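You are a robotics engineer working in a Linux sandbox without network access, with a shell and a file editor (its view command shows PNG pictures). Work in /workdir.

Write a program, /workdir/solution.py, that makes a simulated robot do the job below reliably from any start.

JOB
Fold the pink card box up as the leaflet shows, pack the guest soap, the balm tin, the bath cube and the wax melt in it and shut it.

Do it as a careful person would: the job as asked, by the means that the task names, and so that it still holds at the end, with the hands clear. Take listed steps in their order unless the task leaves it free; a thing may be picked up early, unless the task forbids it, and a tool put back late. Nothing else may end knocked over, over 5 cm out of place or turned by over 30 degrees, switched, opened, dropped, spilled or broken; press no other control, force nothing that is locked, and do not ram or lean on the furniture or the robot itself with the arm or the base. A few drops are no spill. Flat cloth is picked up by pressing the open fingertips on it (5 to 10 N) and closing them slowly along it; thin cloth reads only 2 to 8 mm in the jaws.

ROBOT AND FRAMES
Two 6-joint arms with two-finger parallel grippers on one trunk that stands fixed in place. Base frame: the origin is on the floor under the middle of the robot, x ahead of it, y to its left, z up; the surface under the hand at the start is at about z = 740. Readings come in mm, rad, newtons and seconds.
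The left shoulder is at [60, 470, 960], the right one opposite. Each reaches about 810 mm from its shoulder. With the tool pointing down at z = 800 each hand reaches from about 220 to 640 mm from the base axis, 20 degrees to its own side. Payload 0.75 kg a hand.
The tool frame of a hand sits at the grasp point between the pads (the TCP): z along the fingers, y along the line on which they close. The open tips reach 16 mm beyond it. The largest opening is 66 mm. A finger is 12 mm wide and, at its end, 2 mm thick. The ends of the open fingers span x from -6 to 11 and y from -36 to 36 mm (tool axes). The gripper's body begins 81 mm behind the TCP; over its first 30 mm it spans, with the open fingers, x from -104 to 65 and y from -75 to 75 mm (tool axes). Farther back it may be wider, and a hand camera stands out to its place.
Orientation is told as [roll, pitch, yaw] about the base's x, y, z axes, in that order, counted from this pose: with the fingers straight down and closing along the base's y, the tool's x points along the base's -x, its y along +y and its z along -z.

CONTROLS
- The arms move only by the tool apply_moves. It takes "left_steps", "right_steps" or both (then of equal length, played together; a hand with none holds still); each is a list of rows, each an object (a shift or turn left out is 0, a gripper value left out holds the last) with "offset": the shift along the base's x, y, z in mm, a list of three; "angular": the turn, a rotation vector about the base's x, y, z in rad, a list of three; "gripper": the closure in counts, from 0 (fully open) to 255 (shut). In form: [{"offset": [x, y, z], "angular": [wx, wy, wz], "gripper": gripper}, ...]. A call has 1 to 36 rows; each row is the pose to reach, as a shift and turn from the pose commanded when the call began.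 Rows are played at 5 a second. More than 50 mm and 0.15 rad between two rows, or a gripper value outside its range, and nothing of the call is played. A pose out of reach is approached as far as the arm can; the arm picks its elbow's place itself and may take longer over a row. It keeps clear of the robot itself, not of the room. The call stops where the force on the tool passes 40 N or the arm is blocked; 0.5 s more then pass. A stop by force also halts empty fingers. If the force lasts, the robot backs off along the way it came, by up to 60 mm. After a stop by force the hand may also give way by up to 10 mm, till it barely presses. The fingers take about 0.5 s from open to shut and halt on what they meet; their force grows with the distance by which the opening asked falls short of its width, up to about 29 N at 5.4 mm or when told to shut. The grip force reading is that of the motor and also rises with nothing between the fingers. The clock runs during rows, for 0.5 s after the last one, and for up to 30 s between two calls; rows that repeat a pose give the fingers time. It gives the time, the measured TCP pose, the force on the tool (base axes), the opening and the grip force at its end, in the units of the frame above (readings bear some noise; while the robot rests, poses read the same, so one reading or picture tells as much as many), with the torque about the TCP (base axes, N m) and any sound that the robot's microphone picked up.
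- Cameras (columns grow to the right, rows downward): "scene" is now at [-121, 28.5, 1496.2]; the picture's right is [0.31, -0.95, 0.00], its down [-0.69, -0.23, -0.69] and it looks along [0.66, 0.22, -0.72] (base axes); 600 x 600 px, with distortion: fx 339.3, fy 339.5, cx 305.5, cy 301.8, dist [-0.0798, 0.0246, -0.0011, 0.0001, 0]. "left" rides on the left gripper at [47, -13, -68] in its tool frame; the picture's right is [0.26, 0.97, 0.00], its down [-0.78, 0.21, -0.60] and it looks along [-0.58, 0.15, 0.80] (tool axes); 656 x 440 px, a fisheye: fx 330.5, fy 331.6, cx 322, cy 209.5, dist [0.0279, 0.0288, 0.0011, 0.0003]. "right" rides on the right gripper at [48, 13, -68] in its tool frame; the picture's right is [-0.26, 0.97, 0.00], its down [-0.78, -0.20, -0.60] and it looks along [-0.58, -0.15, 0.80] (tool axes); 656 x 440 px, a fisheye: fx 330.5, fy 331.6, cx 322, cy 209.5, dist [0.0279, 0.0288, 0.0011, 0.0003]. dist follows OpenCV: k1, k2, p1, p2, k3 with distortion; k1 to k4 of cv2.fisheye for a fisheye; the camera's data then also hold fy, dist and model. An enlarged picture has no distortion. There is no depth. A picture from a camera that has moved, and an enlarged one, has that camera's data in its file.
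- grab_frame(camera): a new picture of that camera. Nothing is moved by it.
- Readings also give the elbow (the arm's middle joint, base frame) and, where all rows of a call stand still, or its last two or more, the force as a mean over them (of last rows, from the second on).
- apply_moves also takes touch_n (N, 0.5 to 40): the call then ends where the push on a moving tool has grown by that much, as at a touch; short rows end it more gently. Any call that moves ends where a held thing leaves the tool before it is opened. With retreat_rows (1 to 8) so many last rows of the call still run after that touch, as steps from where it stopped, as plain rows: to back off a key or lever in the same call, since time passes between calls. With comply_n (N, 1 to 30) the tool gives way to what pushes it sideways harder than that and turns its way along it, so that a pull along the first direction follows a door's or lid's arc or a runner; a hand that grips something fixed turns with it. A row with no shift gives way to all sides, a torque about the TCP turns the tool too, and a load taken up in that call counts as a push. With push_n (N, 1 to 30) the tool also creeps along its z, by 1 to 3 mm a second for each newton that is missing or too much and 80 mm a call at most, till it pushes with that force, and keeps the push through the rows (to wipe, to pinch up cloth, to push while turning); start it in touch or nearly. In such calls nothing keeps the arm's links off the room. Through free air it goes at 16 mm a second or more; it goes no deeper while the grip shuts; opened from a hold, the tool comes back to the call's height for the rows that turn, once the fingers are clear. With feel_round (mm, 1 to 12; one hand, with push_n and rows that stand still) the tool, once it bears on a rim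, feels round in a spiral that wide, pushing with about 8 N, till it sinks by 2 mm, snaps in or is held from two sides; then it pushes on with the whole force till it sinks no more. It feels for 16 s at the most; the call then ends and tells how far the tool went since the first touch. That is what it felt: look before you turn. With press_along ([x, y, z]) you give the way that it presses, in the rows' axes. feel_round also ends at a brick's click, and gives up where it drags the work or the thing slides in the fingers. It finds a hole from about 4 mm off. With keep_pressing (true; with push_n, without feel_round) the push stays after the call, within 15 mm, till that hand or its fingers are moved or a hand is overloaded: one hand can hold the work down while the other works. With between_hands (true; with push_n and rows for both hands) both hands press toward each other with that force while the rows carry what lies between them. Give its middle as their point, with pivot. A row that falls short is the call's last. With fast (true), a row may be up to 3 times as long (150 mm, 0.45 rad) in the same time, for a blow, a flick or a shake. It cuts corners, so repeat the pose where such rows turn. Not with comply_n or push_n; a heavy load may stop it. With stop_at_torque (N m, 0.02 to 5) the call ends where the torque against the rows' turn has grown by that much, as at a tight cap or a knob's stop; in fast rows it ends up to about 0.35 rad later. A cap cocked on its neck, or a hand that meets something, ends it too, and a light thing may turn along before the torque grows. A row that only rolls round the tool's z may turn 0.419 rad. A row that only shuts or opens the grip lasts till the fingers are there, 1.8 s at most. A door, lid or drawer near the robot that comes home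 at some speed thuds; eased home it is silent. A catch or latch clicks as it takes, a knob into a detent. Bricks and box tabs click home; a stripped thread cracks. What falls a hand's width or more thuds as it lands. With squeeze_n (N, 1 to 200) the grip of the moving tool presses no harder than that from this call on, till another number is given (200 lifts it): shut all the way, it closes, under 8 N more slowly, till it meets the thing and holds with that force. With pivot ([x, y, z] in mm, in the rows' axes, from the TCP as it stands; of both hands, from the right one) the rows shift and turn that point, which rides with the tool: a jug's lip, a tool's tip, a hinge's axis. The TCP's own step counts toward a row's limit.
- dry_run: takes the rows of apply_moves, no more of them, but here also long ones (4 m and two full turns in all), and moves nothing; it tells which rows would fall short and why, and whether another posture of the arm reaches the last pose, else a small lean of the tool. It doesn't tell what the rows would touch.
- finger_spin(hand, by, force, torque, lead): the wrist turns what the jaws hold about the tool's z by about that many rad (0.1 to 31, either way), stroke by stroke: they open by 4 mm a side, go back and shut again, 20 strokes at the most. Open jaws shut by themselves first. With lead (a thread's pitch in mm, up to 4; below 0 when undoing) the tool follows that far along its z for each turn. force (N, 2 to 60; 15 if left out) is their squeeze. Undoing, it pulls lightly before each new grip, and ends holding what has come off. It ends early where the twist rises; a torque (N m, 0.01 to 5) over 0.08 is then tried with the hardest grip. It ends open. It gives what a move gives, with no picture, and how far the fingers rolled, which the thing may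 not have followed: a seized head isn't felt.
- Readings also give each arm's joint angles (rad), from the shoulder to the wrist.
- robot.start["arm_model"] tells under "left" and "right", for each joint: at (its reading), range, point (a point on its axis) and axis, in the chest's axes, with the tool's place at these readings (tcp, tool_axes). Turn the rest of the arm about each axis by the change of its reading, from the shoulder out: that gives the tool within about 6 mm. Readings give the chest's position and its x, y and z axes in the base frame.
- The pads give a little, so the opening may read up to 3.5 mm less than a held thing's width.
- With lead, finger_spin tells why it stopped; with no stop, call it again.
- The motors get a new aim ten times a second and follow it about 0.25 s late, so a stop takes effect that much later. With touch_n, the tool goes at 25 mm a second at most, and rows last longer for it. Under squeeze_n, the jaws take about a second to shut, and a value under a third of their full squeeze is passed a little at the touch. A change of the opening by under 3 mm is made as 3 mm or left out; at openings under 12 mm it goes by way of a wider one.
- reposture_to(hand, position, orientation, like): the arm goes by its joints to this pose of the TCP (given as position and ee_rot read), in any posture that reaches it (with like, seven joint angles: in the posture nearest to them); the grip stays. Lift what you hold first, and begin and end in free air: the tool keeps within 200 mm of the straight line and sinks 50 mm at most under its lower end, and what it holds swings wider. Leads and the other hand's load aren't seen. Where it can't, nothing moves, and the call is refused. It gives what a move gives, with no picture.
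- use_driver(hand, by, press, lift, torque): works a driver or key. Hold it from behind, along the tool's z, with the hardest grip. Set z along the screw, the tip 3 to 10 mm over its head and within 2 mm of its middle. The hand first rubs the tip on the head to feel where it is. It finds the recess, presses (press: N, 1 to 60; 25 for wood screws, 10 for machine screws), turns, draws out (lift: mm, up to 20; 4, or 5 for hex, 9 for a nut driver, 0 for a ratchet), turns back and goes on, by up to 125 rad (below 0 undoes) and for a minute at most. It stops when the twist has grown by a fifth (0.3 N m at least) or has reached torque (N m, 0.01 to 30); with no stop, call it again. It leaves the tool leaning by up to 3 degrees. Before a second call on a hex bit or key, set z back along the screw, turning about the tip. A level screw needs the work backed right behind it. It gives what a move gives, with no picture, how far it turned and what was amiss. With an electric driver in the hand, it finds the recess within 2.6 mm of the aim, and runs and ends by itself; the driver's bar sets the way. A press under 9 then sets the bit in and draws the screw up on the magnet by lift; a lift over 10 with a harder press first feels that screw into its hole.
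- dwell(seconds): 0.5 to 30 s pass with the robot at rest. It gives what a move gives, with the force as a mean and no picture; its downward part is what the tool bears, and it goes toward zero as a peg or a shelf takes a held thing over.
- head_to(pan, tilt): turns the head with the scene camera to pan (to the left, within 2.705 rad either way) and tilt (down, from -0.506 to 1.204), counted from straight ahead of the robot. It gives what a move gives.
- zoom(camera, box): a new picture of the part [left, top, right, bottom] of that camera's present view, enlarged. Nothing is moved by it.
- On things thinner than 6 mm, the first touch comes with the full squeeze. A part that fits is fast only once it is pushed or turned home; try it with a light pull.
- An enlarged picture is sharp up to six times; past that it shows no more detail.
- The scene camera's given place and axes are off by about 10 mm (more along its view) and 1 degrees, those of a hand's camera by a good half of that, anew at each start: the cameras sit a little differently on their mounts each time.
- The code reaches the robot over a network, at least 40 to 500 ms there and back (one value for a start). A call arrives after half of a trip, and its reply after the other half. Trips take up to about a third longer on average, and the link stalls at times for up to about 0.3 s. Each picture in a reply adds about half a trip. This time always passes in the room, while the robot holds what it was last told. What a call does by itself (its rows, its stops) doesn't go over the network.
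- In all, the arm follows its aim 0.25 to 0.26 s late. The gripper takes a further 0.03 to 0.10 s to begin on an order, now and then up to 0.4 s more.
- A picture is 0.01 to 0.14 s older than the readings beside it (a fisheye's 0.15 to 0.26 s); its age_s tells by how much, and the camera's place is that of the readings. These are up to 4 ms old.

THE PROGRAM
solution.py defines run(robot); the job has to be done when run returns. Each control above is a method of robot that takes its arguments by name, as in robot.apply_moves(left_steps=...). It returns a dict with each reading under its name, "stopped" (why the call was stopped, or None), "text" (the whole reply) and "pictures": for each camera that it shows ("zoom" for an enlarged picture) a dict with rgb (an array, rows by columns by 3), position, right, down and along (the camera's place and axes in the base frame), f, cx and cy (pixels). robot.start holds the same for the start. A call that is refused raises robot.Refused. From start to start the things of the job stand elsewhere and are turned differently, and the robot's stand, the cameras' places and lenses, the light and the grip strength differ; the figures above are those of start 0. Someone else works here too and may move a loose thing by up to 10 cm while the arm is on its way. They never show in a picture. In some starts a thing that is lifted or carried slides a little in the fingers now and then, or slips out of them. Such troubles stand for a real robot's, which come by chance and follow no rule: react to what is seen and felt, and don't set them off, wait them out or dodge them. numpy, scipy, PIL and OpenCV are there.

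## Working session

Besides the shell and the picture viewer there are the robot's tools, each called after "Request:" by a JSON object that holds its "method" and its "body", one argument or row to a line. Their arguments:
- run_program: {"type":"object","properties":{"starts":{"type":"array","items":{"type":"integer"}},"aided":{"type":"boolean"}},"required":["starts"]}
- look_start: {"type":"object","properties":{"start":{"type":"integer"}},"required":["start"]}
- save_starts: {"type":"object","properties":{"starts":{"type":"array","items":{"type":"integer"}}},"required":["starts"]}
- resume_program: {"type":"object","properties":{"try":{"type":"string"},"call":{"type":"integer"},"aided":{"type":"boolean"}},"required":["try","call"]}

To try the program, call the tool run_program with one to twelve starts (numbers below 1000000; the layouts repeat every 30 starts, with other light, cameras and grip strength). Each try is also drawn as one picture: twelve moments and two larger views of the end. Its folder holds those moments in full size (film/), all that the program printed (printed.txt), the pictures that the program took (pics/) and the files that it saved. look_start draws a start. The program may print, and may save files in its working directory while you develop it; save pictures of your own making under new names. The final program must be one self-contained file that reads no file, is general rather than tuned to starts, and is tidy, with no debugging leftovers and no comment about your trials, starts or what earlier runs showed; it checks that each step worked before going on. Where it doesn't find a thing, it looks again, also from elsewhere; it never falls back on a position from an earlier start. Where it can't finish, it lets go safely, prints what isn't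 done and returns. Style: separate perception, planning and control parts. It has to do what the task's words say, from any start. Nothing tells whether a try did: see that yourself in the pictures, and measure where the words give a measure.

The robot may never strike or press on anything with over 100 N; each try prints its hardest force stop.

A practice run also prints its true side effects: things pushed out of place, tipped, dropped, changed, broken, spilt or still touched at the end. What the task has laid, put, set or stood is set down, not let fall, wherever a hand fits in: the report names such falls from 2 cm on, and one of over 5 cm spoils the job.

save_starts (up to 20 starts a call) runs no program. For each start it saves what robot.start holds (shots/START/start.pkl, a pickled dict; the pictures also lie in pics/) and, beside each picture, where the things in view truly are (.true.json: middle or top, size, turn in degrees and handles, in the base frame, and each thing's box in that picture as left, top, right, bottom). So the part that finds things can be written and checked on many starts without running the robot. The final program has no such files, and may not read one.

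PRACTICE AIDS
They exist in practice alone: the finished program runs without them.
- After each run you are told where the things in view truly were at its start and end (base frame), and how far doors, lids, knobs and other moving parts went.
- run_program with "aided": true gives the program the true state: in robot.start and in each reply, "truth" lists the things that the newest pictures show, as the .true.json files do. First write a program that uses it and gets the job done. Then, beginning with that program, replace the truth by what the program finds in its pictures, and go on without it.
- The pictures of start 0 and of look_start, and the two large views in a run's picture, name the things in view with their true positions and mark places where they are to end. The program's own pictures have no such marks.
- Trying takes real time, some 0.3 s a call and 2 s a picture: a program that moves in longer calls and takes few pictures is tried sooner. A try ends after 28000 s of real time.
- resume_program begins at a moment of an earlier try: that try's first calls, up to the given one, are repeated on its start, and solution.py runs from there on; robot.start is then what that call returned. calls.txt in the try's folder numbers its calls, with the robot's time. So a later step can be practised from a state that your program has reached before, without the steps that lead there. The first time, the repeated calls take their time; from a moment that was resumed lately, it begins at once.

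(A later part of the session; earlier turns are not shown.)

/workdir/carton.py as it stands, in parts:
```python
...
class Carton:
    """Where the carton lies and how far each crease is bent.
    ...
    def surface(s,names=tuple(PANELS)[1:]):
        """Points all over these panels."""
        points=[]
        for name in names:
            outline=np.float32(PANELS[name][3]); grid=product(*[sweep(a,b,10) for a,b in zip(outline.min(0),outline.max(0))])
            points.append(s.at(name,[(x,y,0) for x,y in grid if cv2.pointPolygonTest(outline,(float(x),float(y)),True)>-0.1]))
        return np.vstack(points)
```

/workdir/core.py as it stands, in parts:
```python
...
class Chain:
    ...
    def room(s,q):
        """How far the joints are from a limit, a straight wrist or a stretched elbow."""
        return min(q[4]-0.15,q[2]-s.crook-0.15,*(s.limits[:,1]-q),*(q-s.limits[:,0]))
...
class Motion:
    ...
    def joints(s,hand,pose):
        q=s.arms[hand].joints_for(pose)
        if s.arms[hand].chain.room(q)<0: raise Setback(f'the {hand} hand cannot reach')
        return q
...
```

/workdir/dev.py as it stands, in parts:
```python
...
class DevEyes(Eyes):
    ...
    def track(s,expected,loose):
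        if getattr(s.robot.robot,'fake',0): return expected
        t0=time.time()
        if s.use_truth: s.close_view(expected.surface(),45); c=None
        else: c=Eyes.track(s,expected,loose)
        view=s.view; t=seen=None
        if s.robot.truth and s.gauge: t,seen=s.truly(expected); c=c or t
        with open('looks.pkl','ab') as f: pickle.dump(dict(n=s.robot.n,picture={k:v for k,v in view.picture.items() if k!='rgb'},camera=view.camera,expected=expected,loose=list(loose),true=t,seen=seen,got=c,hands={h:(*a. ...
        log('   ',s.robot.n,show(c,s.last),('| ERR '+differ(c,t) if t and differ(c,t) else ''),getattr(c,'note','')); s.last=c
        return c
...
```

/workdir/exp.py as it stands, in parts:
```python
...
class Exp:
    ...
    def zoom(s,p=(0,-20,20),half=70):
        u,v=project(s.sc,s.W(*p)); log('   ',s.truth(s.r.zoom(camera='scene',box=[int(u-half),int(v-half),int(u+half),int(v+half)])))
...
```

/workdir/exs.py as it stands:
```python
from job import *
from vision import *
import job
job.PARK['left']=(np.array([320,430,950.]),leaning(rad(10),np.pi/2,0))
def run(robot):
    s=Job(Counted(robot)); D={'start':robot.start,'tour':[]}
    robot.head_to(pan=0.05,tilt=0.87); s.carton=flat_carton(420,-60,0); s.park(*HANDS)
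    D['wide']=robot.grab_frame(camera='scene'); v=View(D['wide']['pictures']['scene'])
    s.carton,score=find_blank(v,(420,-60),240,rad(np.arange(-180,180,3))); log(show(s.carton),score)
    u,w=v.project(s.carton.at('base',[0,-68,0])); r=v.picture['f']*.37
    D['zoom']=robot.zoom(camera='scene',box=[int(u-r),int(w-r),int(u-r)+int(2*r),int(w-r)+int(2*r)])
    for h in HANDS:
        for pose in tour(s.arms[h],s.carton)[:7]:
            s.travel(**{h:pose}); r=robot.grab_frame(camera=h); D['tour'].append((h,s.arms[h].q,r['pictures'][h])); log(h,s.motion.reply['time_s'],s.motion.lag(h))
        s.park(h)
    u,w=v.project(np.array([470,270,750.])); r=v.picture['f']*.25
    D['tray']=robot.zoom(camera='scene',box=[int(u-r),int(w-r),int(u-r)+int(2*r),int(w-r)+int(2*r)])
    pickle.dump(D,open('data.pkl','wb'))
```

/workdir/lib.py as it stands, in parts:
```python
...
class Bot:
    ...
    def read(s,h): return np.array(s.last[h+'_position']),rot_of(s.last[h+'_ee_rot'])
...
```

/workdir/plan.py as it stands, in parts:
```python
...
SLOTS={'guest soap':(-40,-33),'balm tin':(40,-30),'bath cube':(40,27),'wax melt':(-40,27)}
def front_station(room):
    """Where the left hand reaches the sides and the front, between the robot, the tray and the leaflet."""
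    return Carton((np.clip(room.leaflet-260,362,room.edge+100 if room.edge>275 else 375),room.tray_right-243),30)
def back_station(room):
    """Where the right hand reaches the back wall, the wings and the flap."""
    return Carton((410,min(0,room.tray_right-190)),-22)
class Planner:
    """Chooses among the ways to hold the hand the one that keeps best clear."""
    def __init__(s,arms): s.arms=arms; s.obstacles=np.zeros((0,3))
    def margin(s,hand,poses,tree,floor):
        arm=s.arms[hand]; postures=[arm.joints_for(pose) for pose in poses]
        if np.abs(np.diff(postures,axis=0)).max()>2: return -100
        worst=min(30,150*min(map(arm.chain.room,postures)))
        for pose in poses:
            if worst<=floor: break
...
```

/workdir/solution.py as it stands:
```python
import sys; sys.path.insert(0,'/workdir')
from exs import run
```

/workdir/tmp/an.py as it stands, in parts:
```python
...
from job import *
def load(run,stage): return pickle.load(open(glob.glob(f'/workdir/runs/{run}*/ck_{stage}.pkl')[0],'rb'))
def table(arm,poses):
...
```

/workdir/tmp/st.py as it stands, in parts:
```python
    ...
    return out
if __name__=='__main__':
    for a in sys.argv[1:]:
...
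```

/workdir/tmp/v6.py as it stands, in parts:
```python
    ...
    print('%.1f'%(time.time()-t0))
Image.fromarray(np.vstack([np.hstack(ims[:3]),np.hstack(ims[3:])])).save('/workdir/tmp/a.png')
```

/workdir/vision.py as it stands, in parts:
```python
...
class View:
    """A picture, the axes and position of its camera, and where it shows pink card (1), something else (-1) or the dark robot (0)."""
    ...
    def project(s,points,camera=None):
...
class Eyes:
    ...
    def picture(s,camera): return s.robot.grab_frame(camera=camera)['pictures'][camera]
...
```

```bash
cd /workdir; python3 - <<'EOF'
t=open('plan.py').read()
old=t[t.index("def front_station"):t.index("class Planner")]
new='''def front_station(room):
    """Where the left hand reaches the sides and the front, between the robot, the tray and the leaflet."""
    yaw=35 if room.edge>275 else 30; ahead,left,_=Carton((0,0),yaw).surface().max(0)
    return Carton((min(max(room.edge+100,375),room.leaflet-ahead-4),min(-40,room.tray_right-left-12)),yaw)
def back_station(room):
    """Where the right hand reaches the back wall, the wings and the flap."""
    return Carton((410,min(0,room.tray_right-150)),-22)
'''
t=t.replace(old,new); open('plan.py','w').write(t)
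t=open('core.py').read(); t=t.replace("chain.room(q)<0: raise","chain.room(q)<-0.04: raise"); open('core.py','w').write(t)
EOF
cat > fall.sh <<'EOF'
export OMP_NUM_THREADS=1 OPENBLAS_NUM_THREADS=1; cd /workdir
python3 fake.py $(seq 0 2 28) > tmp/fa.txt 2>&1 &
python3 fake.py $(seq 1 2 29) > tmp/fb.txt 2>&1; wait; cat tmp/fa.txt tmp/fb.txt | sort -n | cut -c1-200 | sed 's/ cpu [0-9]*//'
EOF
bash fall.sh
```

```text
0 T 520.4 
1 T 527.6 4l:6 | 19l:7
2 T 537.6 19l:4
3 T 524.4 4l:6
4 T 519.4 4l:6
5 T 512.4 
6 T 551.8 4l:6
7 T 518.0 4l:6
8 T 3.6 1:left no room | 1:UNFINISHED moving the carton into reach
9 T 513.2 
10 T 510.8 
11 T 535.4 4l:6
12 T 534.4 4l:6 | 6l:-1 | 19l:4
13 T 512.4 
14 T 521.4 4l:6 | 6l:7
15 T 522.6 4l:6 | 19l:5
16 T 518.6 3l:3 | 4l:6
17 T 520.0 4l:6 | 6l:4
18 T 527.6 
19 T 521.2 
20 T 528.6 
21 T 522.6 
22 T 511.0 
23 T 523.2 4l:6
24 T 512.2 
25 T 518.4 4l:6
26 T 509.6 
27 T 509.4 
28 T 510.2 
29 T 528.0 4l:6
```

```bash
cd /workdir; cat > sel.sh <<'EOF'
# sel.sh first last src truth spying
echo "import sys; sys.path.insert(0,'/workdir'); import dev
def run(robot): dev.run(robot,first=${1:-0},last=${2:-99},src=${3:-None},truth=${4:-False},spying=${5:-False})" > /workdir/solution.py
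EOF
bash sel.sh 0 99 None True True; cat solution.py; cat > l.sh <<'EOF'
# l.sh RUNGLOB [from step] [to step]
for d in $(ls -d /workdir/runs/$1*); do echo "#### $(basename $d)"
awk -v a=${2:-0} -v b=${3:-99} '/^== /{s=$2} s>=a && s<=b' $d/log.txt | grep -v "^  plan.*margin [1-3][0-9]$" | sed 's/^ *//; s/ call / c/; s/\.\([0-9]\)[0-9]\{3,\}/.\1/g; s/  */ /g; s/\[ /[/g; s/ \]/]/g' | tr '\n' '~' | sed 's/~\([^=]\)/ ; \1/g' | tr '~' '\n'; done
EOF
```

```text
import sys; sys.path.insert(0,'/workdir'); import dev
def run(robot): dev.run(robot,first=0,last=99,src=None,truth=True,spying=True)
```

Request:
{"method": "run_program", "body": {
  "starts": [0,14],
  "aided": true
}}

```text
start 0: the program ran to its end; ended at 236 s after 85 calls; force stops 0; side effects: none; picture: runs/062_start0/film.png
truly, at the start (base frame, mm): pink card box middle [493.0, -20.0, 741.0], turned -171.0 degrees; guest soap middle [393.0, 302.0, 757.0], turned -89.0 degrees; pink card box inside top [493.0, -22.0, 743.0], turned -171.0 degrees; balm tin middle [460.0, 276.0, 755.0], turned -93.0 degrees; bath cube middle [528.0, 303.0, 758.0], turned -100.0 degrees; wax melt middle [594.0, 279.0, 755.0], turned -87.0 degrees; pink card box right side middle [372.0, -40.0, 741.0], turned to 0.0 degrees (shut 90.0, open 0.0); pink card box right front ear middle [355.0, 67.0, 741.0], turned to -0.0 degrees (shut 90.0, open 0.0); pink card box right back ear middle [390.0, -145.0, 741.0], turned to 0.0 degrees (shut 90.0, open 0.0); pink card box front wall middle [476.0, 86.0, 741.0], turned to -0.0 degrees (shut 90.0, open 0.0); pink card box back wall middle [510.0, -126.0, 741.0], turned to -0.0 degrees (shut 90.0, open 0.0); pink card box wall top middle [471.0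, 114.0, 741.0], turned to -0.0 degrees (shut 90.0, open 0.0); treat tray middle [492.0, 281.0, 745.0], turned -93.0 degrees; pink card box inner wall middle [467.0, 142.0, 741.0], turned to -0.0 degrees (shut 90.0, open 0.0); pink card box right lid wing middle [417.0, -248.0, 741.0], turned to 0.0 degrees (shut 90.0, open 0.0); pink card box lid middle [527.0, -227.0, 741.0], turned to 0.0 degrees (shut 90.0, open 0.0)
truly, at the end (base frame, mm): pink card box middle [423.0, -30.0, 742.0], turned -151.0 degrees; guest soap middle [393.0, 302.0, 757.0], turned -89.0 degrees; pink card box inside top [424.0, -32.0, 744.0], turned -151.0 degrees; balm tin middle [460.0, 276.0, 755.0], turned -93.0 degrees; bath cube middle [528.0, 303.0, 758.0], turned -100.0 degrees; wax melt middle [594.0, 279.0, 755.0], turned -87.0 degrees; pink card box right lid wing middle [429.0, -270.0, 746.0], turned to 0.1 degrees (shut 90.0, open 0.0); treat tray middle [492.0, 281.0, 745.0], turned -93.0 degrees; pink card box right back ear middle [368.0, -183.0, 743.0], turned to 0.1 degrees (shut 90.0, open 0.0); pink card box lid flap middle [572.0, -298.0, 753.0], turned to 1.0 degrees (shut 90.0, open 0.0); pink card box lid middle [525.0, -213.0, 746.0], turned to 5.3 degrees (shut 90.0, open 0.0); pink card box inner wall middle [343.0, 114.0, 742.0], turned to 0.1 degrees (shut 90.0, open 0.0); purple t-shirt middle [675.0, 494.0, 780.0], its own corners (two of the hem, then the upper outer ends) [[671.0, 414.0, 746.0], [652.0, 489.0, 745.0], [773.0, 510.0, 745.0], [602.0, 433.0, 747.0]], the middle of its top edge [727.0, 584.0, 745.0], 17% lying open; blue jeans middle [681.0, -565.0, 780.0], its own corners (two of the hem, then the upper outer ends) [[550.0, -588.0, 785.0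], [656.0, -664.0, 769.0], [760.0, -664.0, 746.0], [707.0, -566.0, 750.0]], the middle of its top edge [765.0, -579.0, 745.0], 22% lying open; pink card box wall top middle [357.0, 89.0, 742.0], turned to -0.0 degrees (shut 90.0, open 0.0); pink card box back wall middle [475.0, -124.0, 742.0], turned to -2.3 degrees (shut 90.0, open 0.0)
truly, parts that move: pink card box right side turns from 90 (shut) to 0 (open) degrees: 0 at the start, 0 to 0.2 on the way, 0.2 at the end; pink card box right front ear turns from 90 (shut) to 0 (open) degrees: -0 at the start, -0 to -0 on the way, 0 at the end; pink card box right back ear turns from 90 (shut) to 0 (open) degrees: 0 at the start, 0 to 0.1 on the way, 0.1 at the end; pink card box front wall turns from 90 (shut) to 0 (open) degrees: -0 at the start, -0 to 0.7 on the way, 0.7 at the end; pink card box back wall turns from 90 (shut) to 0 (open) degrees: -0 at the start, -2.9 to 0.1 on the way, -2.3 at the end; pink card box wall top turns from 90 (shut) to 0 (open) degrees: -0 at the start, -0.1 to -0 on the way, -0 at the end; pink card box inner wall turns from 90 (shut) to 0 (open) degrees: -0 at the start, -0 to 0.1 on the way, 0.1 at the end; pink card box right lid wing turns from 90 (shut) to 0 (open) degrees: 0 at the start, 0 to 0.1 on the way, 0.1 at the end

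start 14: the program ran to its end; ended at 256 s after 86 calls; force stops 0; side effects: none; picture: runs/062_start14/film.png
truly, at the start (base frame, mm): pink card box middle [395.0, -88.0, 741.0], turned -161.0 degrees; guest soap middle [331.0, 253.0, 757.0], turned -91.0 degrees; pink card box inside top [396.0, -89.0, 743.0], turned -161.0 degrees; balm tin middle [397.0, 226.0, 755.0], turned -95.0 degrees; bath cube middle [465.0, 250.0, 758.0], turned -102.0 degrees; wax melt middle [531.0, 225.0, 755.0], turned -89.0 degrees; pink card box front wall middle [360.0, 14.0, 741.0], turned to -0.0 degrees (shut 90.0, open 0.0); pink card box wall top middle [351.0, 41.0, 741.0], turned to -0.0 degrees (shut 90.0, open 0.0); pink card box inner wall middle [342.0, 68.0, 741.0], turned to -0.0 degrees (shut 90.0, open 0.0); pink card box right front ear middle [245.0, -26.0, 741.0], turned to -0.0 degrees (shut 90.0, open 0.0); pink card box right side middle [280.0, -127.0, 741.0], turned to 0.0 degrees (shut 90.0, open 0.0); treat tray middle [429.0, 229.0, 745.0], turned -95.0 degrees; pink card box left front ear middle [476.0, 54.0, 741.0], turned to -0.0 degrees (shut 90.0, open 0.0); pink card box left side middle [511.0, -48.0, 741.0], turned to 0.0 degrees (shut 90.0, open 0.0); pink card box back wall middle [430.0, -189.0, 741.0], turned to -0.0 degrees (shut 90.0, open 0.0); pink card box right back ear middle [315.0, -228.0, 741.0], turned to 0.0 degrees (shut 90.0, open 0.0)
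truly, at the end (base frame, mm): pink card box middle [354.0, -73.0, 742.0], turned -147.0 degrees; guest soap middle [331.0, 253.0, 757.0], turned -91.0 degrees; pink card box inside top [355.0, -74.0, 744.0], turned -147.0 degrees; balm tin middle [397.0, 226.0, 755.0], turned -95.0 degrees; bath cube middle [465.0, 250.0, 758.0], turned -102.0 degrees; wax melt middle [531.0, 225.0, 755.0], turned -89.0 degrees; pink card box right lid wing middle [376.0, -312.0, 748.0], turned to 0.1 degrees (shut 90.0, open 0.0); pink card box lid flap middle [521.0, -330.0, 757.0], turned to 1.2 degrees (shut 90.0, open 0.0); pink card box right back ear middle [310.0, -229.0, 743.0], turned to 0.1 degrees (shut 90.0, open 0.0); treat tray middle [429.0, 229.0, 745.0], turned -95.0 degrees; pink card box lid middle [468.0, -248.0, 748.0], turned to 6.6 degrees (shut 90.0, open 0.0); purple t-shirt middle [625.0, 444.0, 780.0], its own corners (two of the hem, then the upper outer ends) [[621.0, 364.0, 746.0], [602.0, 439.0, 745.0], [723.0, 460.0, 745.0], [552.0, 383.0, 747.0]], the middle of its top edge [677.0, 534.0, 745.0], 17% lying open; pink card box back wall middle [413.0, -163.0, 742.0], turned to -2.4 degrees (shut 90.0, open 0.0); returns basket middle [635.0, 435.0, 782.0], turned 0.0 degrees; pink card box right side middle [252.0, -139.0, 742.0], turned to 0.1 degrees (shut 90.0, open 0.0); blue jeans middle [631.0, -615.0, 780.0], its own corners (two of the hem, then the upper outer ends) [[500.0, -638.0, 785.0], [606.0, -714.0, 769.0], [710.0, -714.0, 746.0], [657.0, -616.0, 750.0]], the middle of its top edge [715.0, -629.0, 745.0], 22% lying open
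truly, parts that move: pink card box front wall turns from 90 (shut) to 0 (open) degrees: -0 at the start, -0 to 0.7 on the way, 0.6 at the end; pink card box wall top turns from 90 (shut) to 0 (open) degrees: -0 at the start, -0 to -0 on the way, 0 at the end; pink card box inner wall turns from 90 (shut) to 0 (open) degrees: -0 at the start, -0 to 0.1 on the way, 0.1 at the end; pink card box right front ear turns from 90 (shut) to 0 (open) degrees: -0 at the start, -0 to -0 on the way, 0 at the end; pink card box right side turns from 90 (shut) to 0 (open) degrees: 0 at the start, 0 to 0.1 on the way, 0.1 at the end; pink card box left front ear turns from 90 (shut) to 0 (open) degrees: -0 at the start, -0 to 0.8 on the way, 0.8 at the end; pink card box left side turns from 90 (shut) to 0 (open) degrees: 0 at the start, -0.1 to 0.1 on the way, -0.1 at the end; pink card box back wall turns from 90 (shut) to 0 (open) degrees: -0 at the start, -3.1 to 11.3 on the way, -2.4 at the end
```

```bash
cd /workdir; bash l.sh 062
```

```text
#### 062_start0
== 0 c0 t 0 ; calibration [2. 0.7 0.5 0.8 0.8 1.1 1.2 1.5 1. 0.6 1.1 3.] ; room edge 300.0 leaflet 660.0 tray [493.2 277. 748.] 176.0 right 202 (493,-23,9.0)  ; gauge d(0.6,2.9,0.2) 
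== 1 c32 t 85.2
== 2 c37 t 108.4
== 3 c51 t 137.1 ; grip left 0.0 lag 1.1 ; !! SETBACK the jaws missed the card ; grip left 0.0 lag 1.2 ; !! SETBACK the jaws missed the card ; grip left 0.0 lag 0.4 ; !! SETBACK the jaws missed the card ; !! UNFINISHED folding the near side
#### 062_start14
== 0 c0 t 0 ; calibration [0.4 0.4 0.8 1. 1.2 1.6 0.7 0.7 1.2 0.5 1.6 1.] ; room edge 250.0 leaflet 620.0 tray [424.1 232.6 748.] 176.0 right 157 (396,-86,19.3)  ; gauge d(-0.3,-2.2,-0.4) 
== 1 c34 t 101.2
== 2 c38 t 116.9
== 3 c52 t 151.3 ; grip left 0.0 lag 0.8 ; !! SETBACK the jaws missed the card ; grip left 0.0 lag 1.0 ; !! SETBACK the jaws missed the card ; grip left 0.0 lag 0.9 ; !! SETBACK the jaws missed the card ; !! UNFINISHED folding the near side
```

```bash
cd /workdir; sed -i "s/if getattr(s.robot.robot,'fake',0): return expected/if type(s.robot.robot).__name__=='Fake': return expected/" dev.py; ls runs/062_start0; head -c 600 runs/062_start0/calls.txt
```

```text
calls.txt
ck_0.pkl
ck_1.pkl
ck_2.pkl
ck_3.pkl
film
film.png
log.txt
pics
printed.txt
solution.py
1 4.3 s apply_moves
2 5.7 s head_to
3 6.0 s grab_frame
4 7.0 s zoom
5 15.9 s apply_moves
6 18.1 s apply_moves
7 18.3 s grab_frame
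8 21.8 s apply_moves
9 22.1 s grab_frame
10 25.7 s apply_moves
11 25.9 s grab_frame
12 31.8 s apply_moves
13 32.0 s grab_frame
14 36.3 s apply_moves
15 36.5 s grab_frame
16 40.8 s apply_moves
17 41.0 s grab_frame
18 46.9 s apply_moves
19 51.9 s apply_moves
20 52.1 s grab_frame
21 56.0 s apply_moves
22 56.2 s grab_frame
23 60.6 s apply_moves
24 60.9 s grab_frame
25 67.7 s apply_moves
26 67.9 s grab_frame
27 74.6 s apply_moves
28 74.8 s grab_frame
29 79.0 s apply_move
```

Request:
{"method": "run_program", "body": {
  "starts": [0,14],
  "aided": true
}}

```text
start 0: the program ran to its end; ended at 246 s after 110 calls; force stops 0; side effects: none; picture: runs/063_start0/film.png
truly, at the start (base frame, mm): pink card box middle [493.0, -20.0, 741.0], turned -171.0 degrees; guest soap middle [393.0, 302.0, 757.0], turned -89.0 degrees; pink card box inside top [493.0, -22.0, 743.0], turned -171.0 degrees; balm tin middle [460.0, 276.0, 755.0], turned -93.0 degrees; bath cube middle [528.0, 303.0, 758.0], turned -100.0 degrees; wax melt middle [594.0, 279.0, 755.0], turned -87.0 degrees; pink card box right side middle [372.0, -40.0, 741.0], turned to 0.0 degrees (shut 90.0, open 0.0); pink card box right front ear middle [355.0, 67.0, 741.0], turned to -0.0 degrees (shut 90.0, open 0.0); pink card box right back ear middle [390.0, -145.0, 741.0], turned to 0.0 degrees (shut 90.0, open 0.0); pink card box front wall middle [476.0, 86.0, 741.0], turned to -0.0 degrees (shut 90.0, open 0.0); pink card box back wall middle [510.0, -126.0, 741.0], turned to -0.0 degrees (shut 90.0, open 0.0); pink card box wall top middle [471.0, 114.0, 741.0], turned to -0.0 degrees (shut 90.0, open 0.0); treat tray middle [492.0, 281.0, 745.0], turned -93.0 degrees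; pink card box inner wall middle [467.0, 142.0, 741.0], turned to -0.0 degrees (shut 90.0, open 0.0); pink card box right lid wing middle [417.0, -248.0, 741.0], turned to 0.0 degrees (shut 90.0, open 0.0); pink card box lid middle [527.0, -227.0, 741.0], turned to 0.0 degrees (shut 90.0, open 0.0)
truly, at the end (base frame, mm): pink card box middle [404.0, -28.0, 741.0], turned -146.0 degrees; guest soap middle [393.0, 302.0, 757.0], turned -89.0 degrees; pink card box inside top [405.0, -29.0, 743.0], turned -146.0 degrees; balm tin middle [460.0, 276.0, 755.0], turned -93.0 degrees; bath cube middle [528.0, 303.0, 758.0], turned -100.0 degrees; wax melt middle [594.0, 279.0, 755.0], turned -87.0 degrees; pink card box right lid wing middle [425.0, -260.0, 786.0], turned to 0.1 degrees (shut 90.0, open 0.0); treat tray middle [492.0, 281.0, 745.0], turned -93.0 degrees; pink card box lid flap middle [566.0, -271.0, 821.0], turned to 1.2 degrees (shut 90.0, open 0.0); pink card box right back ear middle [362.0, -185.0, 742.0], turned to 0.3 degrees (shut 90.0, open 0.0); pink card box lid middle [516.0, -196.0, 785.0], turned to 4.3 degrees (shut 90.0, open 0.0); pink card box inner wall middle [313.0, 109.0, 742.0], turned to 0.0 degrees (shut 90.0, open 0.0); pink card box left front ear middle [446.0, 129.0, 742.0], turned to 0.2 degrees (shut 90.0, open 0.0); pink card box back wall middle [463.0, -116.0, 749.0], turned to 17.3 degrees (shut 90.0, open 0.0); blue jeans middle [681.0, -565.0, 780.0], its own corners (two of the hem, then the upper outer ends) [[550.0, -588.0, 785.0], [656.0, -664.0, 769.0], [760.0, -664.0, 746.0], [707.0, -566.0, 750.0]], the middle of its top edge [765.0, -579.0, 745.0], 22% lying open; pink card box right side middle [302.0,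 -96.0, 742.0], turned to 0.8 degrees (shut 90.0, open 0.0)
truly, parts that move: pink card box right side turns from 90 (shut) to 0 (open) degrees: 0 at the start, 0 to 0.8 on the way, 0.8 at the end; pink card box right front ear turns from 90 (shut) to 0 (open) degrees: -0 at the start, -0 to -0 on the way, 0 at the end; pink card box right back ear turns from 90 (shut) to 0 (open) degrees: 0 at the start, 0 to 0.3 on the way, 0.3 at the end; pink card box front wall turns from 90 (shut) to 0 (open) degrees: -0 at the start, -0 to 0.3 on the way, 0.3 at the end; pink card box back wall turns from 90 (shut) to 0 (open) degrees: -0 at the start, -0 to 51.3 on the way, 17.3 at the end; pink card box wall top turns from 90 (shut) to 0 (open) degrees: -0 at the start, -0.1 to -0 on the way, -0 at the end; pink card box inner wall turns from 90 (shut) to 0 (open) degrees: -0 at the start, -0 to 0.1 on the way, 0 at the end; pink card box right lid wing turns from 90 (shut) to 0 (open) degrees: 0 at the start, 0 to 0.1 on the way, 0.1 at the end

start 14: the program ran to its end; ended at 745 s after 297 calls; force stops 0; side effects: none; picture: runs/063_start14/film.png
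truly, at the start (base frame, mm): pink card box middle [395.0, -88.0, 741.0], turned -161.0 degrees; guest soap middle [331.0, 253.0, 757.0], turned -91.0 degrees; pink card box inside top [396.0, -89.0, 743.0], turned -161.0 degrees; balm tin middle [397.0, 226.0, 755.0], turned -95.0 degrees; bath cube middle [465.0, 250.0, 758.0], turned -102.0 degrees; wax melt middle [531.0, 225.0, 755.0], turned -89.0 degrees; pink card box front wall middle [360.0, 14.0, 741.0], turned to -0.0 degrees (shut 90.0, open 0.0); pink card box wall top middle [351.0, 41.0, 741.0], turned to -0.0 degrees (shut 90.0, open 0.0); pink card box inner wall middle [342.0, 68.0, 741.0], turned to -0.0 degrees (shut 90.0, open 0.0); pink card box right front ear middle [245.0, -26.0, 741.0], turned to -0.0 degrees (shut 90.0, open 0.0); pink card box right side middle [280.0, -127.0, 741.0], turned to 0.0 degrees (shut 90.0, open 0.0); treat tray middle [429.0, 229.0, 745.0], turned -95.0 degrees; pink card box left front ear middle [476.0, 54.0, 741.0], turned to -0.0 degrees (shut 90.0, open 0.0); pink card box left side middle [511.0, -48.0, 741.0], turned to 0.0 degrees (shut 90.0, open 0.0); pink card box back wall middle [430.0, -189.0, 741.0], turned to -0.0 degrees (shut 90.0, open 0.0); pink card box right back ear middle [315.0, -228.0, 741.0], turned to 0.0 degrees (shut 90.0, open 0.0)
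truly, at the end (base frame, mm): pink card box middle [408.0, -2.0, 741.0], turned 158.0 degrees; guest soap middle [357.0, -17.0, 754.0], turned -111.0 degrees; balm tin middle [431.0, -43.0, 752.0], turned -117.0 degrees; wax melt middle [380.0, 37.0, 752.0], turned -112.0 degrees; treat tray middle [429.0, 229.0, 745.0], turned -95.0 degrees; purple t-shirt middle [625.0, 444.0, 780.0], its own corners (two of the hem, then the upper outer ends) [[621.0, 364.0, 746.0], [602.0, 439.0, 745.0], [723.0, 460.0, 745.0], [552.0, 383.0, 747.0]], the middle of its top edge [677.0, 534.0, 745.0], 17% lying open; returns basket middle [635.0, 435.0, 782.0], turned 0.0 degrees; blue jeans middle [631.0, -615.0, 780.0], its own corners (two of the hem, then the upper outer ends) [[500.0, -638.0, 785.0], [606.0, -714.0, 769.0], [710.0, -714.0, 746.0], [657.0, -616.0, 750.0]], the middle of its top edge [715.0, -629.0, 745.0], 22% lying open; orders basket middle [635.0, -615.0, 782.0], turned 0.0 degrees; pink card box left back ear middle [441.0, -100.0, 767.0], turned to 89.8 degrees (shut 90.0, open 0.0); pink card box wall top middle [437.0, 71.0, 793.0], turned to 80.5 degrees (shut 90.0, open 0.0); pink card box back wall middle [377.0, -78.0, 767.0], turned to 87.7 degrees (shut 90.0, open 0.0); pink card box front wall middle [439.0, 74.0, 767.0], turned to 89.5 degrees (shut 90.0, open 0.0); pink card box inner wall middle [436.0, 68.0, 769.0], turned to 98.6 degrees (shut 90.0, open 0.0); pink card box lid flap middle [434.0, 63.0, 765.0], turned to 85.0 degrees (shut 90.0, open 0.0); pink card box right side middle [318.0, 35.0, 767.0], turned to 89.7 degrees (shut 90.0, open 0.0)
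truly, parts that move: pink card box front wall turns from 90 (shut) to 0 (open) degrees: -0 at the start, -0.3 to 90.5 on the way, 89.5 at the end; pink card box wall top turns from 90 (shut) to 0 (open) degrees: -0 at the start, -0.1 to 97 on the way, 80.5 at the end; pink card box inner wall turns from 90 (shut) to 0 (open) degrees: -0 at the start, -0 to 111.7 on the way, 98.6 at the end; pink card box right front ear turns from 90 (shut) to 0 (open) degrees: -0 at the start, -77.1 to 132.3 on the way, 89.6 at the end; pink card box right side turns from 90 (shut) to 0 (open) degrees: 0 at the start, 0 to 160.8 on the way, 89.7 at the end; pink card box left front ear turns from 90 (shut) to 0 (open) degrees: -0 at the start, -77.4 to 132.6 on the way, 89.6 at the end; pink card box left side turns from 90 (shut) to 0 (open) degrees: 0 at the start, 0 to 160.9 on the way, 88.7 at the end; pink card box back wall turns from 90 (shut) to 0 (open) degrees: -0 at the start, -2.5 to 90.5 on the way, 87.7 at the end
```

```bash
cd /workdir; bash l.sh 063
```

```text
#### 063_start0
== 0 c0 t 0 ; calibration [1.2 1.3 0.6 0.9 1.9 1. 1.1 1.5 0.5 0.4 1.4 2.8] ; room edge 305.0 leaflet 665.0 tray [498.2 277. 748.] 176.0 right 202 (493,-23,9.0)  ; gauge d(0.3,2.9,0.2) 
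== 1 c32 t 85.2 ; 38 (433,-28,27.5)  ; 43 (415,-34,32.5)  ; 48 (408,-36,33.6) 
== 2 c48 t 128.6 ; 52 (408,-36,33.7)  ; 59 (408,-36,33.6) L=3  ; 66 (408,-37,33.6) B=13 L=5  ; 74 (408,-37,33.6) B=16  ; 82 (408,-37,33.6)  ; 90 (408,-37,33.6)  ; 98 (408,-37,33.6)  ; 106 (408,-37,33.5)  ; !! UNFINISHED folding the lid
#### 063_start14
== 0 c0 t 0 ; calibration [0.5 0.5 0.9 1.1 1.3 1.5 0.7 1. 1.5 0.5 1.6 0.7] ; room edge 250.0 leaflet 620.0 tray [424.1 232.6 748.] 176.0 right 157 (396,-86,19.3)  ; gauge d(-0.3,-2.2,-0.4) 
== 1 c34 t 100.6 ; 39 (376,-58,28.0) 
== 2 c39 t 116.1 ; 42 (376,-58,28.1)  ; 49 (377,-58,28.0) L=10  ; 56 (377,-58,27.9) L=23 
== 3 c56 t 152.2 ; 62 (375,-56,27.8) tilt=9 B=-2 L=12  ; grip left 2.0 lag 4.1 ; 69 (376,-53,27.3) tilt=0 B=-0 L=20 fs=55  ; 71 (377,-50,26.7) tilt=22  ; grip right 2.8 lag 4.2 ; 80 (375,-46,27.4) tilt=0 ns=56  ; 82 (374,-46,27.4) ns=53 
== 4 c82 t 218.5 ; 86 (374,-46,27.4)  ; plan left (10, 150) margin 6 ; 94 (375,-46,27.4) ns=86 nfe=-38 nbe=-38 
== 5 c94 t 246.5 ; 102 (373,-46,28.0) fs=78 fbe=-1  ; 109 (373,-46,28.0) fs=89 ffe=-38 fbe=-38 
== 6 c109 t 279.6 ; plan left (10, -80, 1) margin 8 ; text: left hand out of reach, approached as far as the arm can: row 3 (row 3: the arm would meet the robot's body; short by 4.0 mm and 0.0 rad) ; !! SETBACK a pose was out of reach ; 116 (377,-44,28.1)  ; 119 (377,-44,28.1)  ; grip left 1.8 lag 0.8 ; 125 (377,-42,27.7) nfe=74 
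== 7 c125 t 324.4 ; grip left 1.8 lag 2.4 ; 131 (377,-42,28.0) ffe=74 
== 8 c131 t 342.7 ; 137 (376,-44,28.0) tilt=8 B=-2 L=10  ; grip left 3.6 lag 2.4 ; 145 (378,-43,28.9) tilt=0 F=16 T=14 I=15 B=0 L=18  ; 150 (378,-43,28.8) F=21 T=32 I=9 fs=82 ns=82 
== 9 c150 t 385.8 ; width 9.6 ; width 10.4  ; text: heard: click, click ; width 10.0 heard: click, click ; 163 (379,-42,29.0) F=90 T=79 I=100 fs=90 ffe=90 ns=90 nfe=90 
== 10 c163 t 411.2 ; grip left 8.4 lag 1.8 ; 170 (413,-1,-21.7) 
== 11 c170 t 426.2 ; grip right 1.8 lag 1.2 ; 176 (413,-3,-21.0) nbe=83 
== 12 c176 t 448.0 ; grip right 1.8 lag 3.0 ; 182 (412,-3,-21.8) B=-2 fbe=82 
== 13 c182 t 467.9
== 14 c184 t 474.6 ; 188 (412,-3,-21.8) B=0  ; grip right 1.8 lag 0.9 ; 194 (412,-2,-21.9) B=25 L=25 
== 15 c194 t 497.0 ; grip right 1.8 lag 0.9 ; 200 (412,-2,-21.9) fw=54 
== 16 c200 t 514.3 ; plan right (25, -1) margin 4 ; grip right 1.8 lag 1.7 ; 208 (412,-3,-21.8) B=3 L=7 nw=82 
== 17 c208 t 539.1 ; grip right 1.8 lag 1.5 ; 214 (412,-3,-22.0) fw=86 
== 18 c214 t 558.3 ; grip right 2.0 lag 3.9 ; 222 (409,-4,-22.3) B=25 L=25 P=50 
== 19 c222 t 577.6 ; 225 (407,-2,-22.2) L=12 P=45  ; treat guest soap [328.7 252.8 768.] 88.0 1.48 ; treat balm tin [394.7 225.8 765.] 0.0 1.64 ; treat bath cube [462.2 251.3 770.] 76.0 1.52 ; treat wax melt [528.2 225.8 764.] 92.0 1.37 ; treat guest soap [329.2 253.3 768.] 84.0 1.39 ; held guest soap 39.4 ; put 39.4 2.0 ; treat balm tin [396.7 226.3 765.] 0.0 1.67 ; held balm tin 40.8 ; put 40.8 2.6 ; treat bath cube [462.7 251.8 770.] 76.0 1.59 ; held bath cube 37.2 ; put 37.2 3.0 ; treat wax melt [530.2 227.8 764.] 92.0 1.44 ; held wax melt 35.2 ; put 35.2 3.2 ; 268 (407,-2,-22.2)  ; treat guest soap [352.7 -18.7 768.] 72.0 1.32 ; treat balm tin [427.7 -42.7 765.] 0.0 1.67 ; treat bath cube [448.7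 6.8 770.] 72.0 1.41 ; treat wax melt [376.7 36.8 764.] 64.0 1.24
== 20 c269 t 692.4 ; 274 (407,-1,-22.1) B=90 L=63 fbe=90  ; spy lid flap=57 back wall=87 lid=70 ; spy lid flap=79 back wall=87 lid=70 ; spy lid flap=99 back wall=88 lid=70 ; spy lid flap=105 back wall=88 lid=76 ; spy lid flap=104 back wall=89 lid=81 ; spy back wall=87 lid flap=92 lid=85 ; spy back wall=87 lid flap=91 lid=87 ; spy back wall=88 lid flap=85 lid=95 ; 297 (408,1,-22.0) B=88 L=92 P=88 
== 21 c297 t 743.7
```

View /workdir/runs/063_start14/film.png

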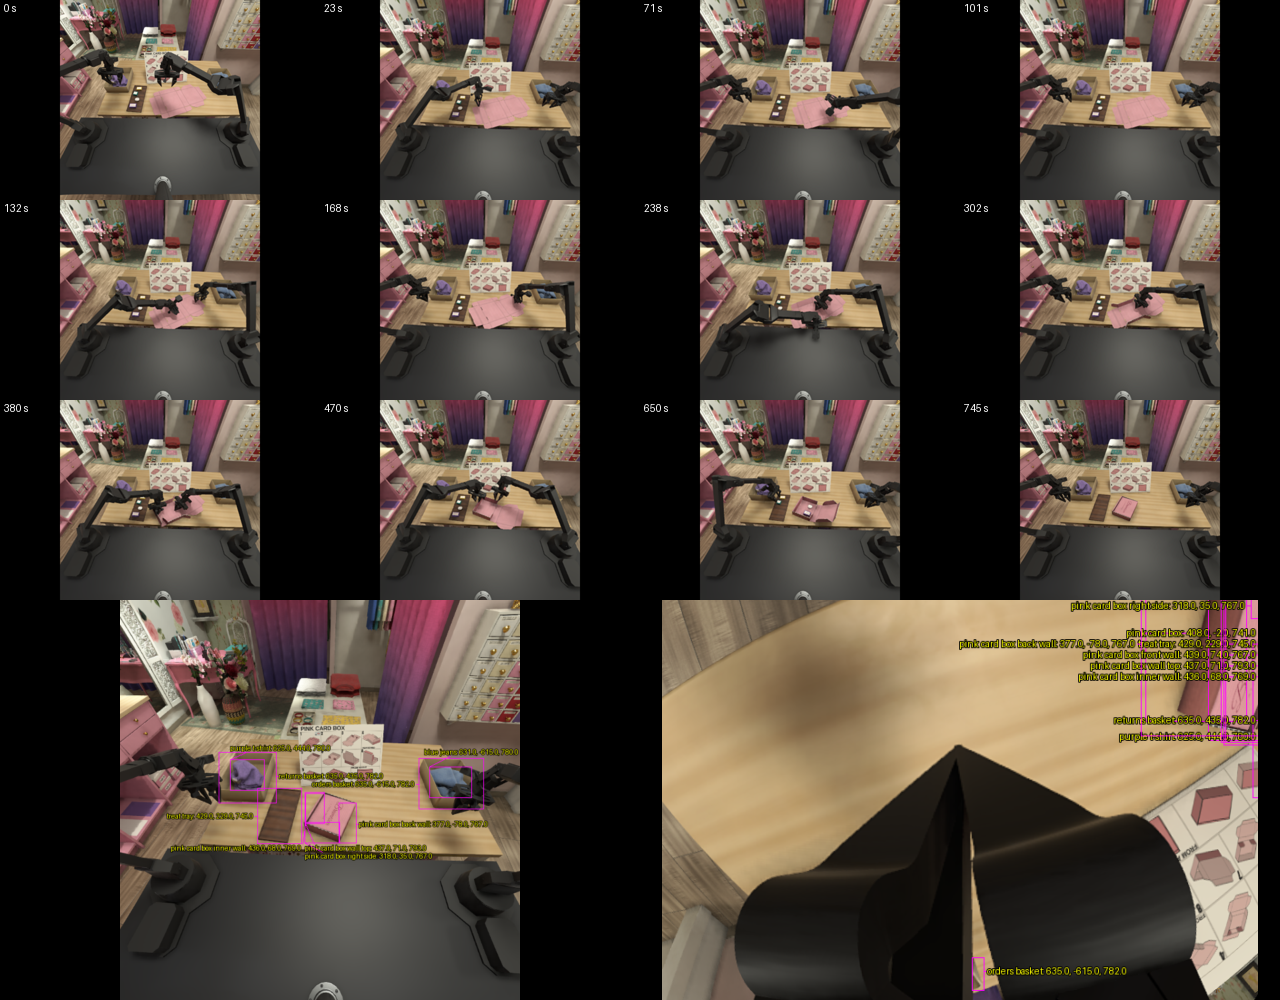

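```bash
cd /workdir
grep -n "scoop\|def lid\|def raise_lid" old/v1/*.py | head; sed -n 108,113p runs/063_start14/calls.txt
cat > lk.py <<'EOF'
# dataset of looks
import sys,pickle,glob,os; sys.path.insert(0,'/workdir')
from dev import *
from PIL import Image
def looks(run):
    out=[]
    for d in sorted(glob.glob(f'/workdir/runs/{run}*')):
        if not os.path.exists(d+'/looks.pkl'): continue
        f=open(d+'/looks.pkl','rb'); pics={int(os.path.basename(p).split('_')[0]):p for p in glob.glob(d+'/pics/*zoom.png')}
        while True:
            try: L=pickle.load(f)
            except EOFError: break
            L['dir']=os.path.basename(d); L['file']=pics.get(L['n']); out.append(L)
    return out
def view_of(L): return View({**L['picture'],'rgb':np.array(Image.open(L['file']).convert('RGB'))},L['camera'])
def draw(im,view,c,col):
    k=im.shape[0]/view.rgb.shape[0]
    for name,(*_,o) in PANELS.items():
        cv2.polylines(im,[np.int32(((view.project(c.at(name,np.pad(o,((0,0),(0,1)))))+.5)*k-.5)*16)],True,col,1,cv2.LINE_AA,4)
def sheet(items,cols,S,path='/workdir/tmp/a.png'):
    W=np.zeros((((len(items)+cols-1)//cols)*S,cols*S,3),np.uint8)
    for i,(L,cs) in enumerate(items):
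        v=view_of(L); im=cv2.resize(v.picture['rgb'],(S,S),interpolation=cv2.INTER_AREA)
        for c,col in cs: draw(im,v,c,col)
        cv2.putText(im,f"{L['dir'][:3]}/{L['dir'][9:]} {L['n']}",(3,14),0,.5,(255,255,0),1); W[i//cols*S:(i//cols+1)*S,i%cols*S:(i%cols+1)*S]=im
    Image.fromarray(W).save(path)
if __name__=='__main__':
    Ls=looks(sys.argv[1]); ns=[int(a) for a in sys.argv[4:]]
    sheet([(L,[]) for L in Ls if not ns or L['n'] in ns],int(sys.argv[2]),int(sys.argv[3]))
EOF
ls runs/063_start14/pics | head -40 | tr '\n' ' '; python3 lk.py 063_start14 4 400 56 62 69 71 82 94 109 125 137 145 150 163
```

```text
old/v1/job.py:40:    def raise_lid(s):
old/v1/plan.py:181:def lid_stroke(carton,slack,lean,flip,with_flap):
108 279.6 s apply_moves
109 280.0 s zoom
110 283.9 s apply_moves
111 285.4 s apply_moves
112 287.2 s apply_moves
113 291.8 s apply_moves
000_left.json 000_left.png 000_right.json 000_right.png 000_scene.json 000_scene.png 004_scene.json 004_scene.png 005_zoom.json 005_zoom.png 009_left.json 009_left.png 012_left.json 012_left.png 014_left.json 014_left.png 017_left.json 017_left.png 019_left.json 019_left.png 022_left.json 022_left.png 028_right.json 028_right.png 031_right.json 031_right.png 033_right.json 033_right.png 037_right.json 037_right.png 040_right.json 040_right.png 044_right.json 044_right.png 047_zoom.json 047_zoom.png 053_zoom.json 053_zoom.png 058_zoom.json 058_zoom.png Traceback (most recent call last):
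    fp.seek(0)
    ^^^^^^^
AttributeError: 'NoneType' object has no attribute 'seek'

During handling of the above exception, another exception occurred:

Traceback (most recent call last):
  File "/workdir/lk.py", line 29, in <module>
    sheet([(L,[]) for L in Ls if not ns or L['n'] in ns],int(sys.argv[2]),int(sys.argv[3]))
    ~~~~~^^^^^^^^^^^^^^^^^^^^^^^^^^^^^^^^^^^^^^^^^^^^^^^^^^^^^^^^^^^^^^^^^^^^^^^^^^^^^^^^^^
  File "/workdir/lk.py", line 23, in sheet
    v=view_of(L); im=cv2.resize(v.picture['rgb'],(S,S),interpolation=cv2.INTER_AREA)
  File "/workdir/lk.py", line 15, in view_of
    def view_of(L): return View({**L['picture'],'rgb':np.array(Image.open(L['file']).convert('RGB'))},L['camera'])
                                                               ~~~~~~~~~~^^^^^^^^^^^
AttributeError: 'NoneType' object has no attribute 'read'
```

View /workdir/tmp/a.png

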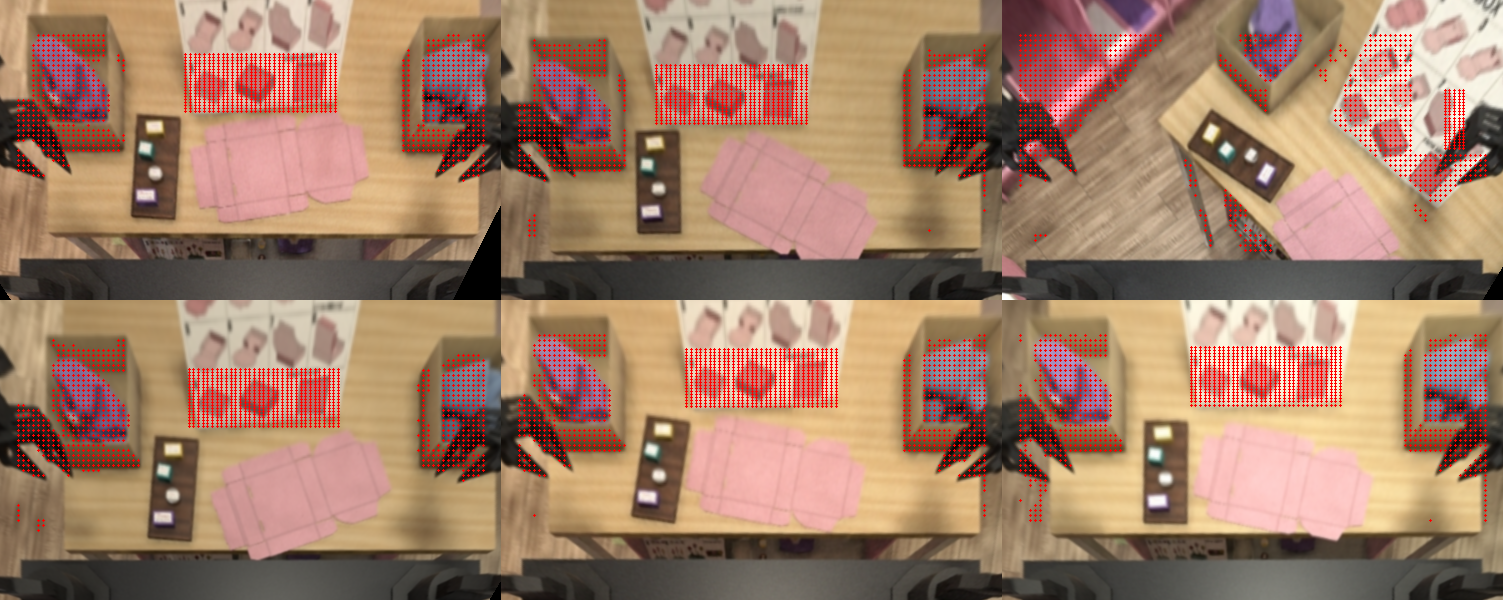

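```bash
cd /workdir; python3 - <<'EOF'
t=open('lk.py').read()
t=t.replace("pics={int(os.path.basename(p).split('_')[0]):p for p in glob.glob(d+'/pics/*zoom.png')}","files=sorted(glob.glob(d+'/pics/*zoom.png'),key=lambda p:int(os.path.basename(p).split('_')[0])); calls=[int(l.split()[0]) for l in open(d+'/calls.txt') if ' zoom' in l]; pics=dict(zip(calls[::-1],files[::-1]))")
open('lk.py','w').write(t)
EOF
sed -n 40,52p old/v1/job.py; python3 lk.py 063_start14 4 400 56 62 69 71 82 94 109 125 137 145 150 163
```

```text
    def raise_lid(s):
        c=s.carton
        s.hold('left',s.plan.press('left',[c.at('base',[x,-60,HALF_CARD]) for x in (0,-30)]),20)
        for attempt in range(5):
            c=s.carton; inward=c.axes[:,1]; rest=c.angles['lid']
            if rest>rad(20): break
            height=c.at('flap',[0,-327.6,-HALF_CARD])[2]-TABLE; flat=height<4
            tilt,depth=(rad(5),0) if flat else (rad(30),min(12,height-1))
            R=tool(c.axes@[0,np.sin(tilt),-np.cos(tilt)],inward)
            def edge(t):
                bent=c.changed(angles={'back wall':rad(15)*np.tanh((t-rest)/rad(16)),'lid':t})
                return fingertip_at(bent.at('flap',[0,-327.6,-HALF_CARD])+depth*R[:,2],R,OPEN,-1)
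            path=[edge(t) for t in rest+(rad(60)-rest)*np.linspace(0,1,11)**1.4]; out=-(9+depth)*inward
```

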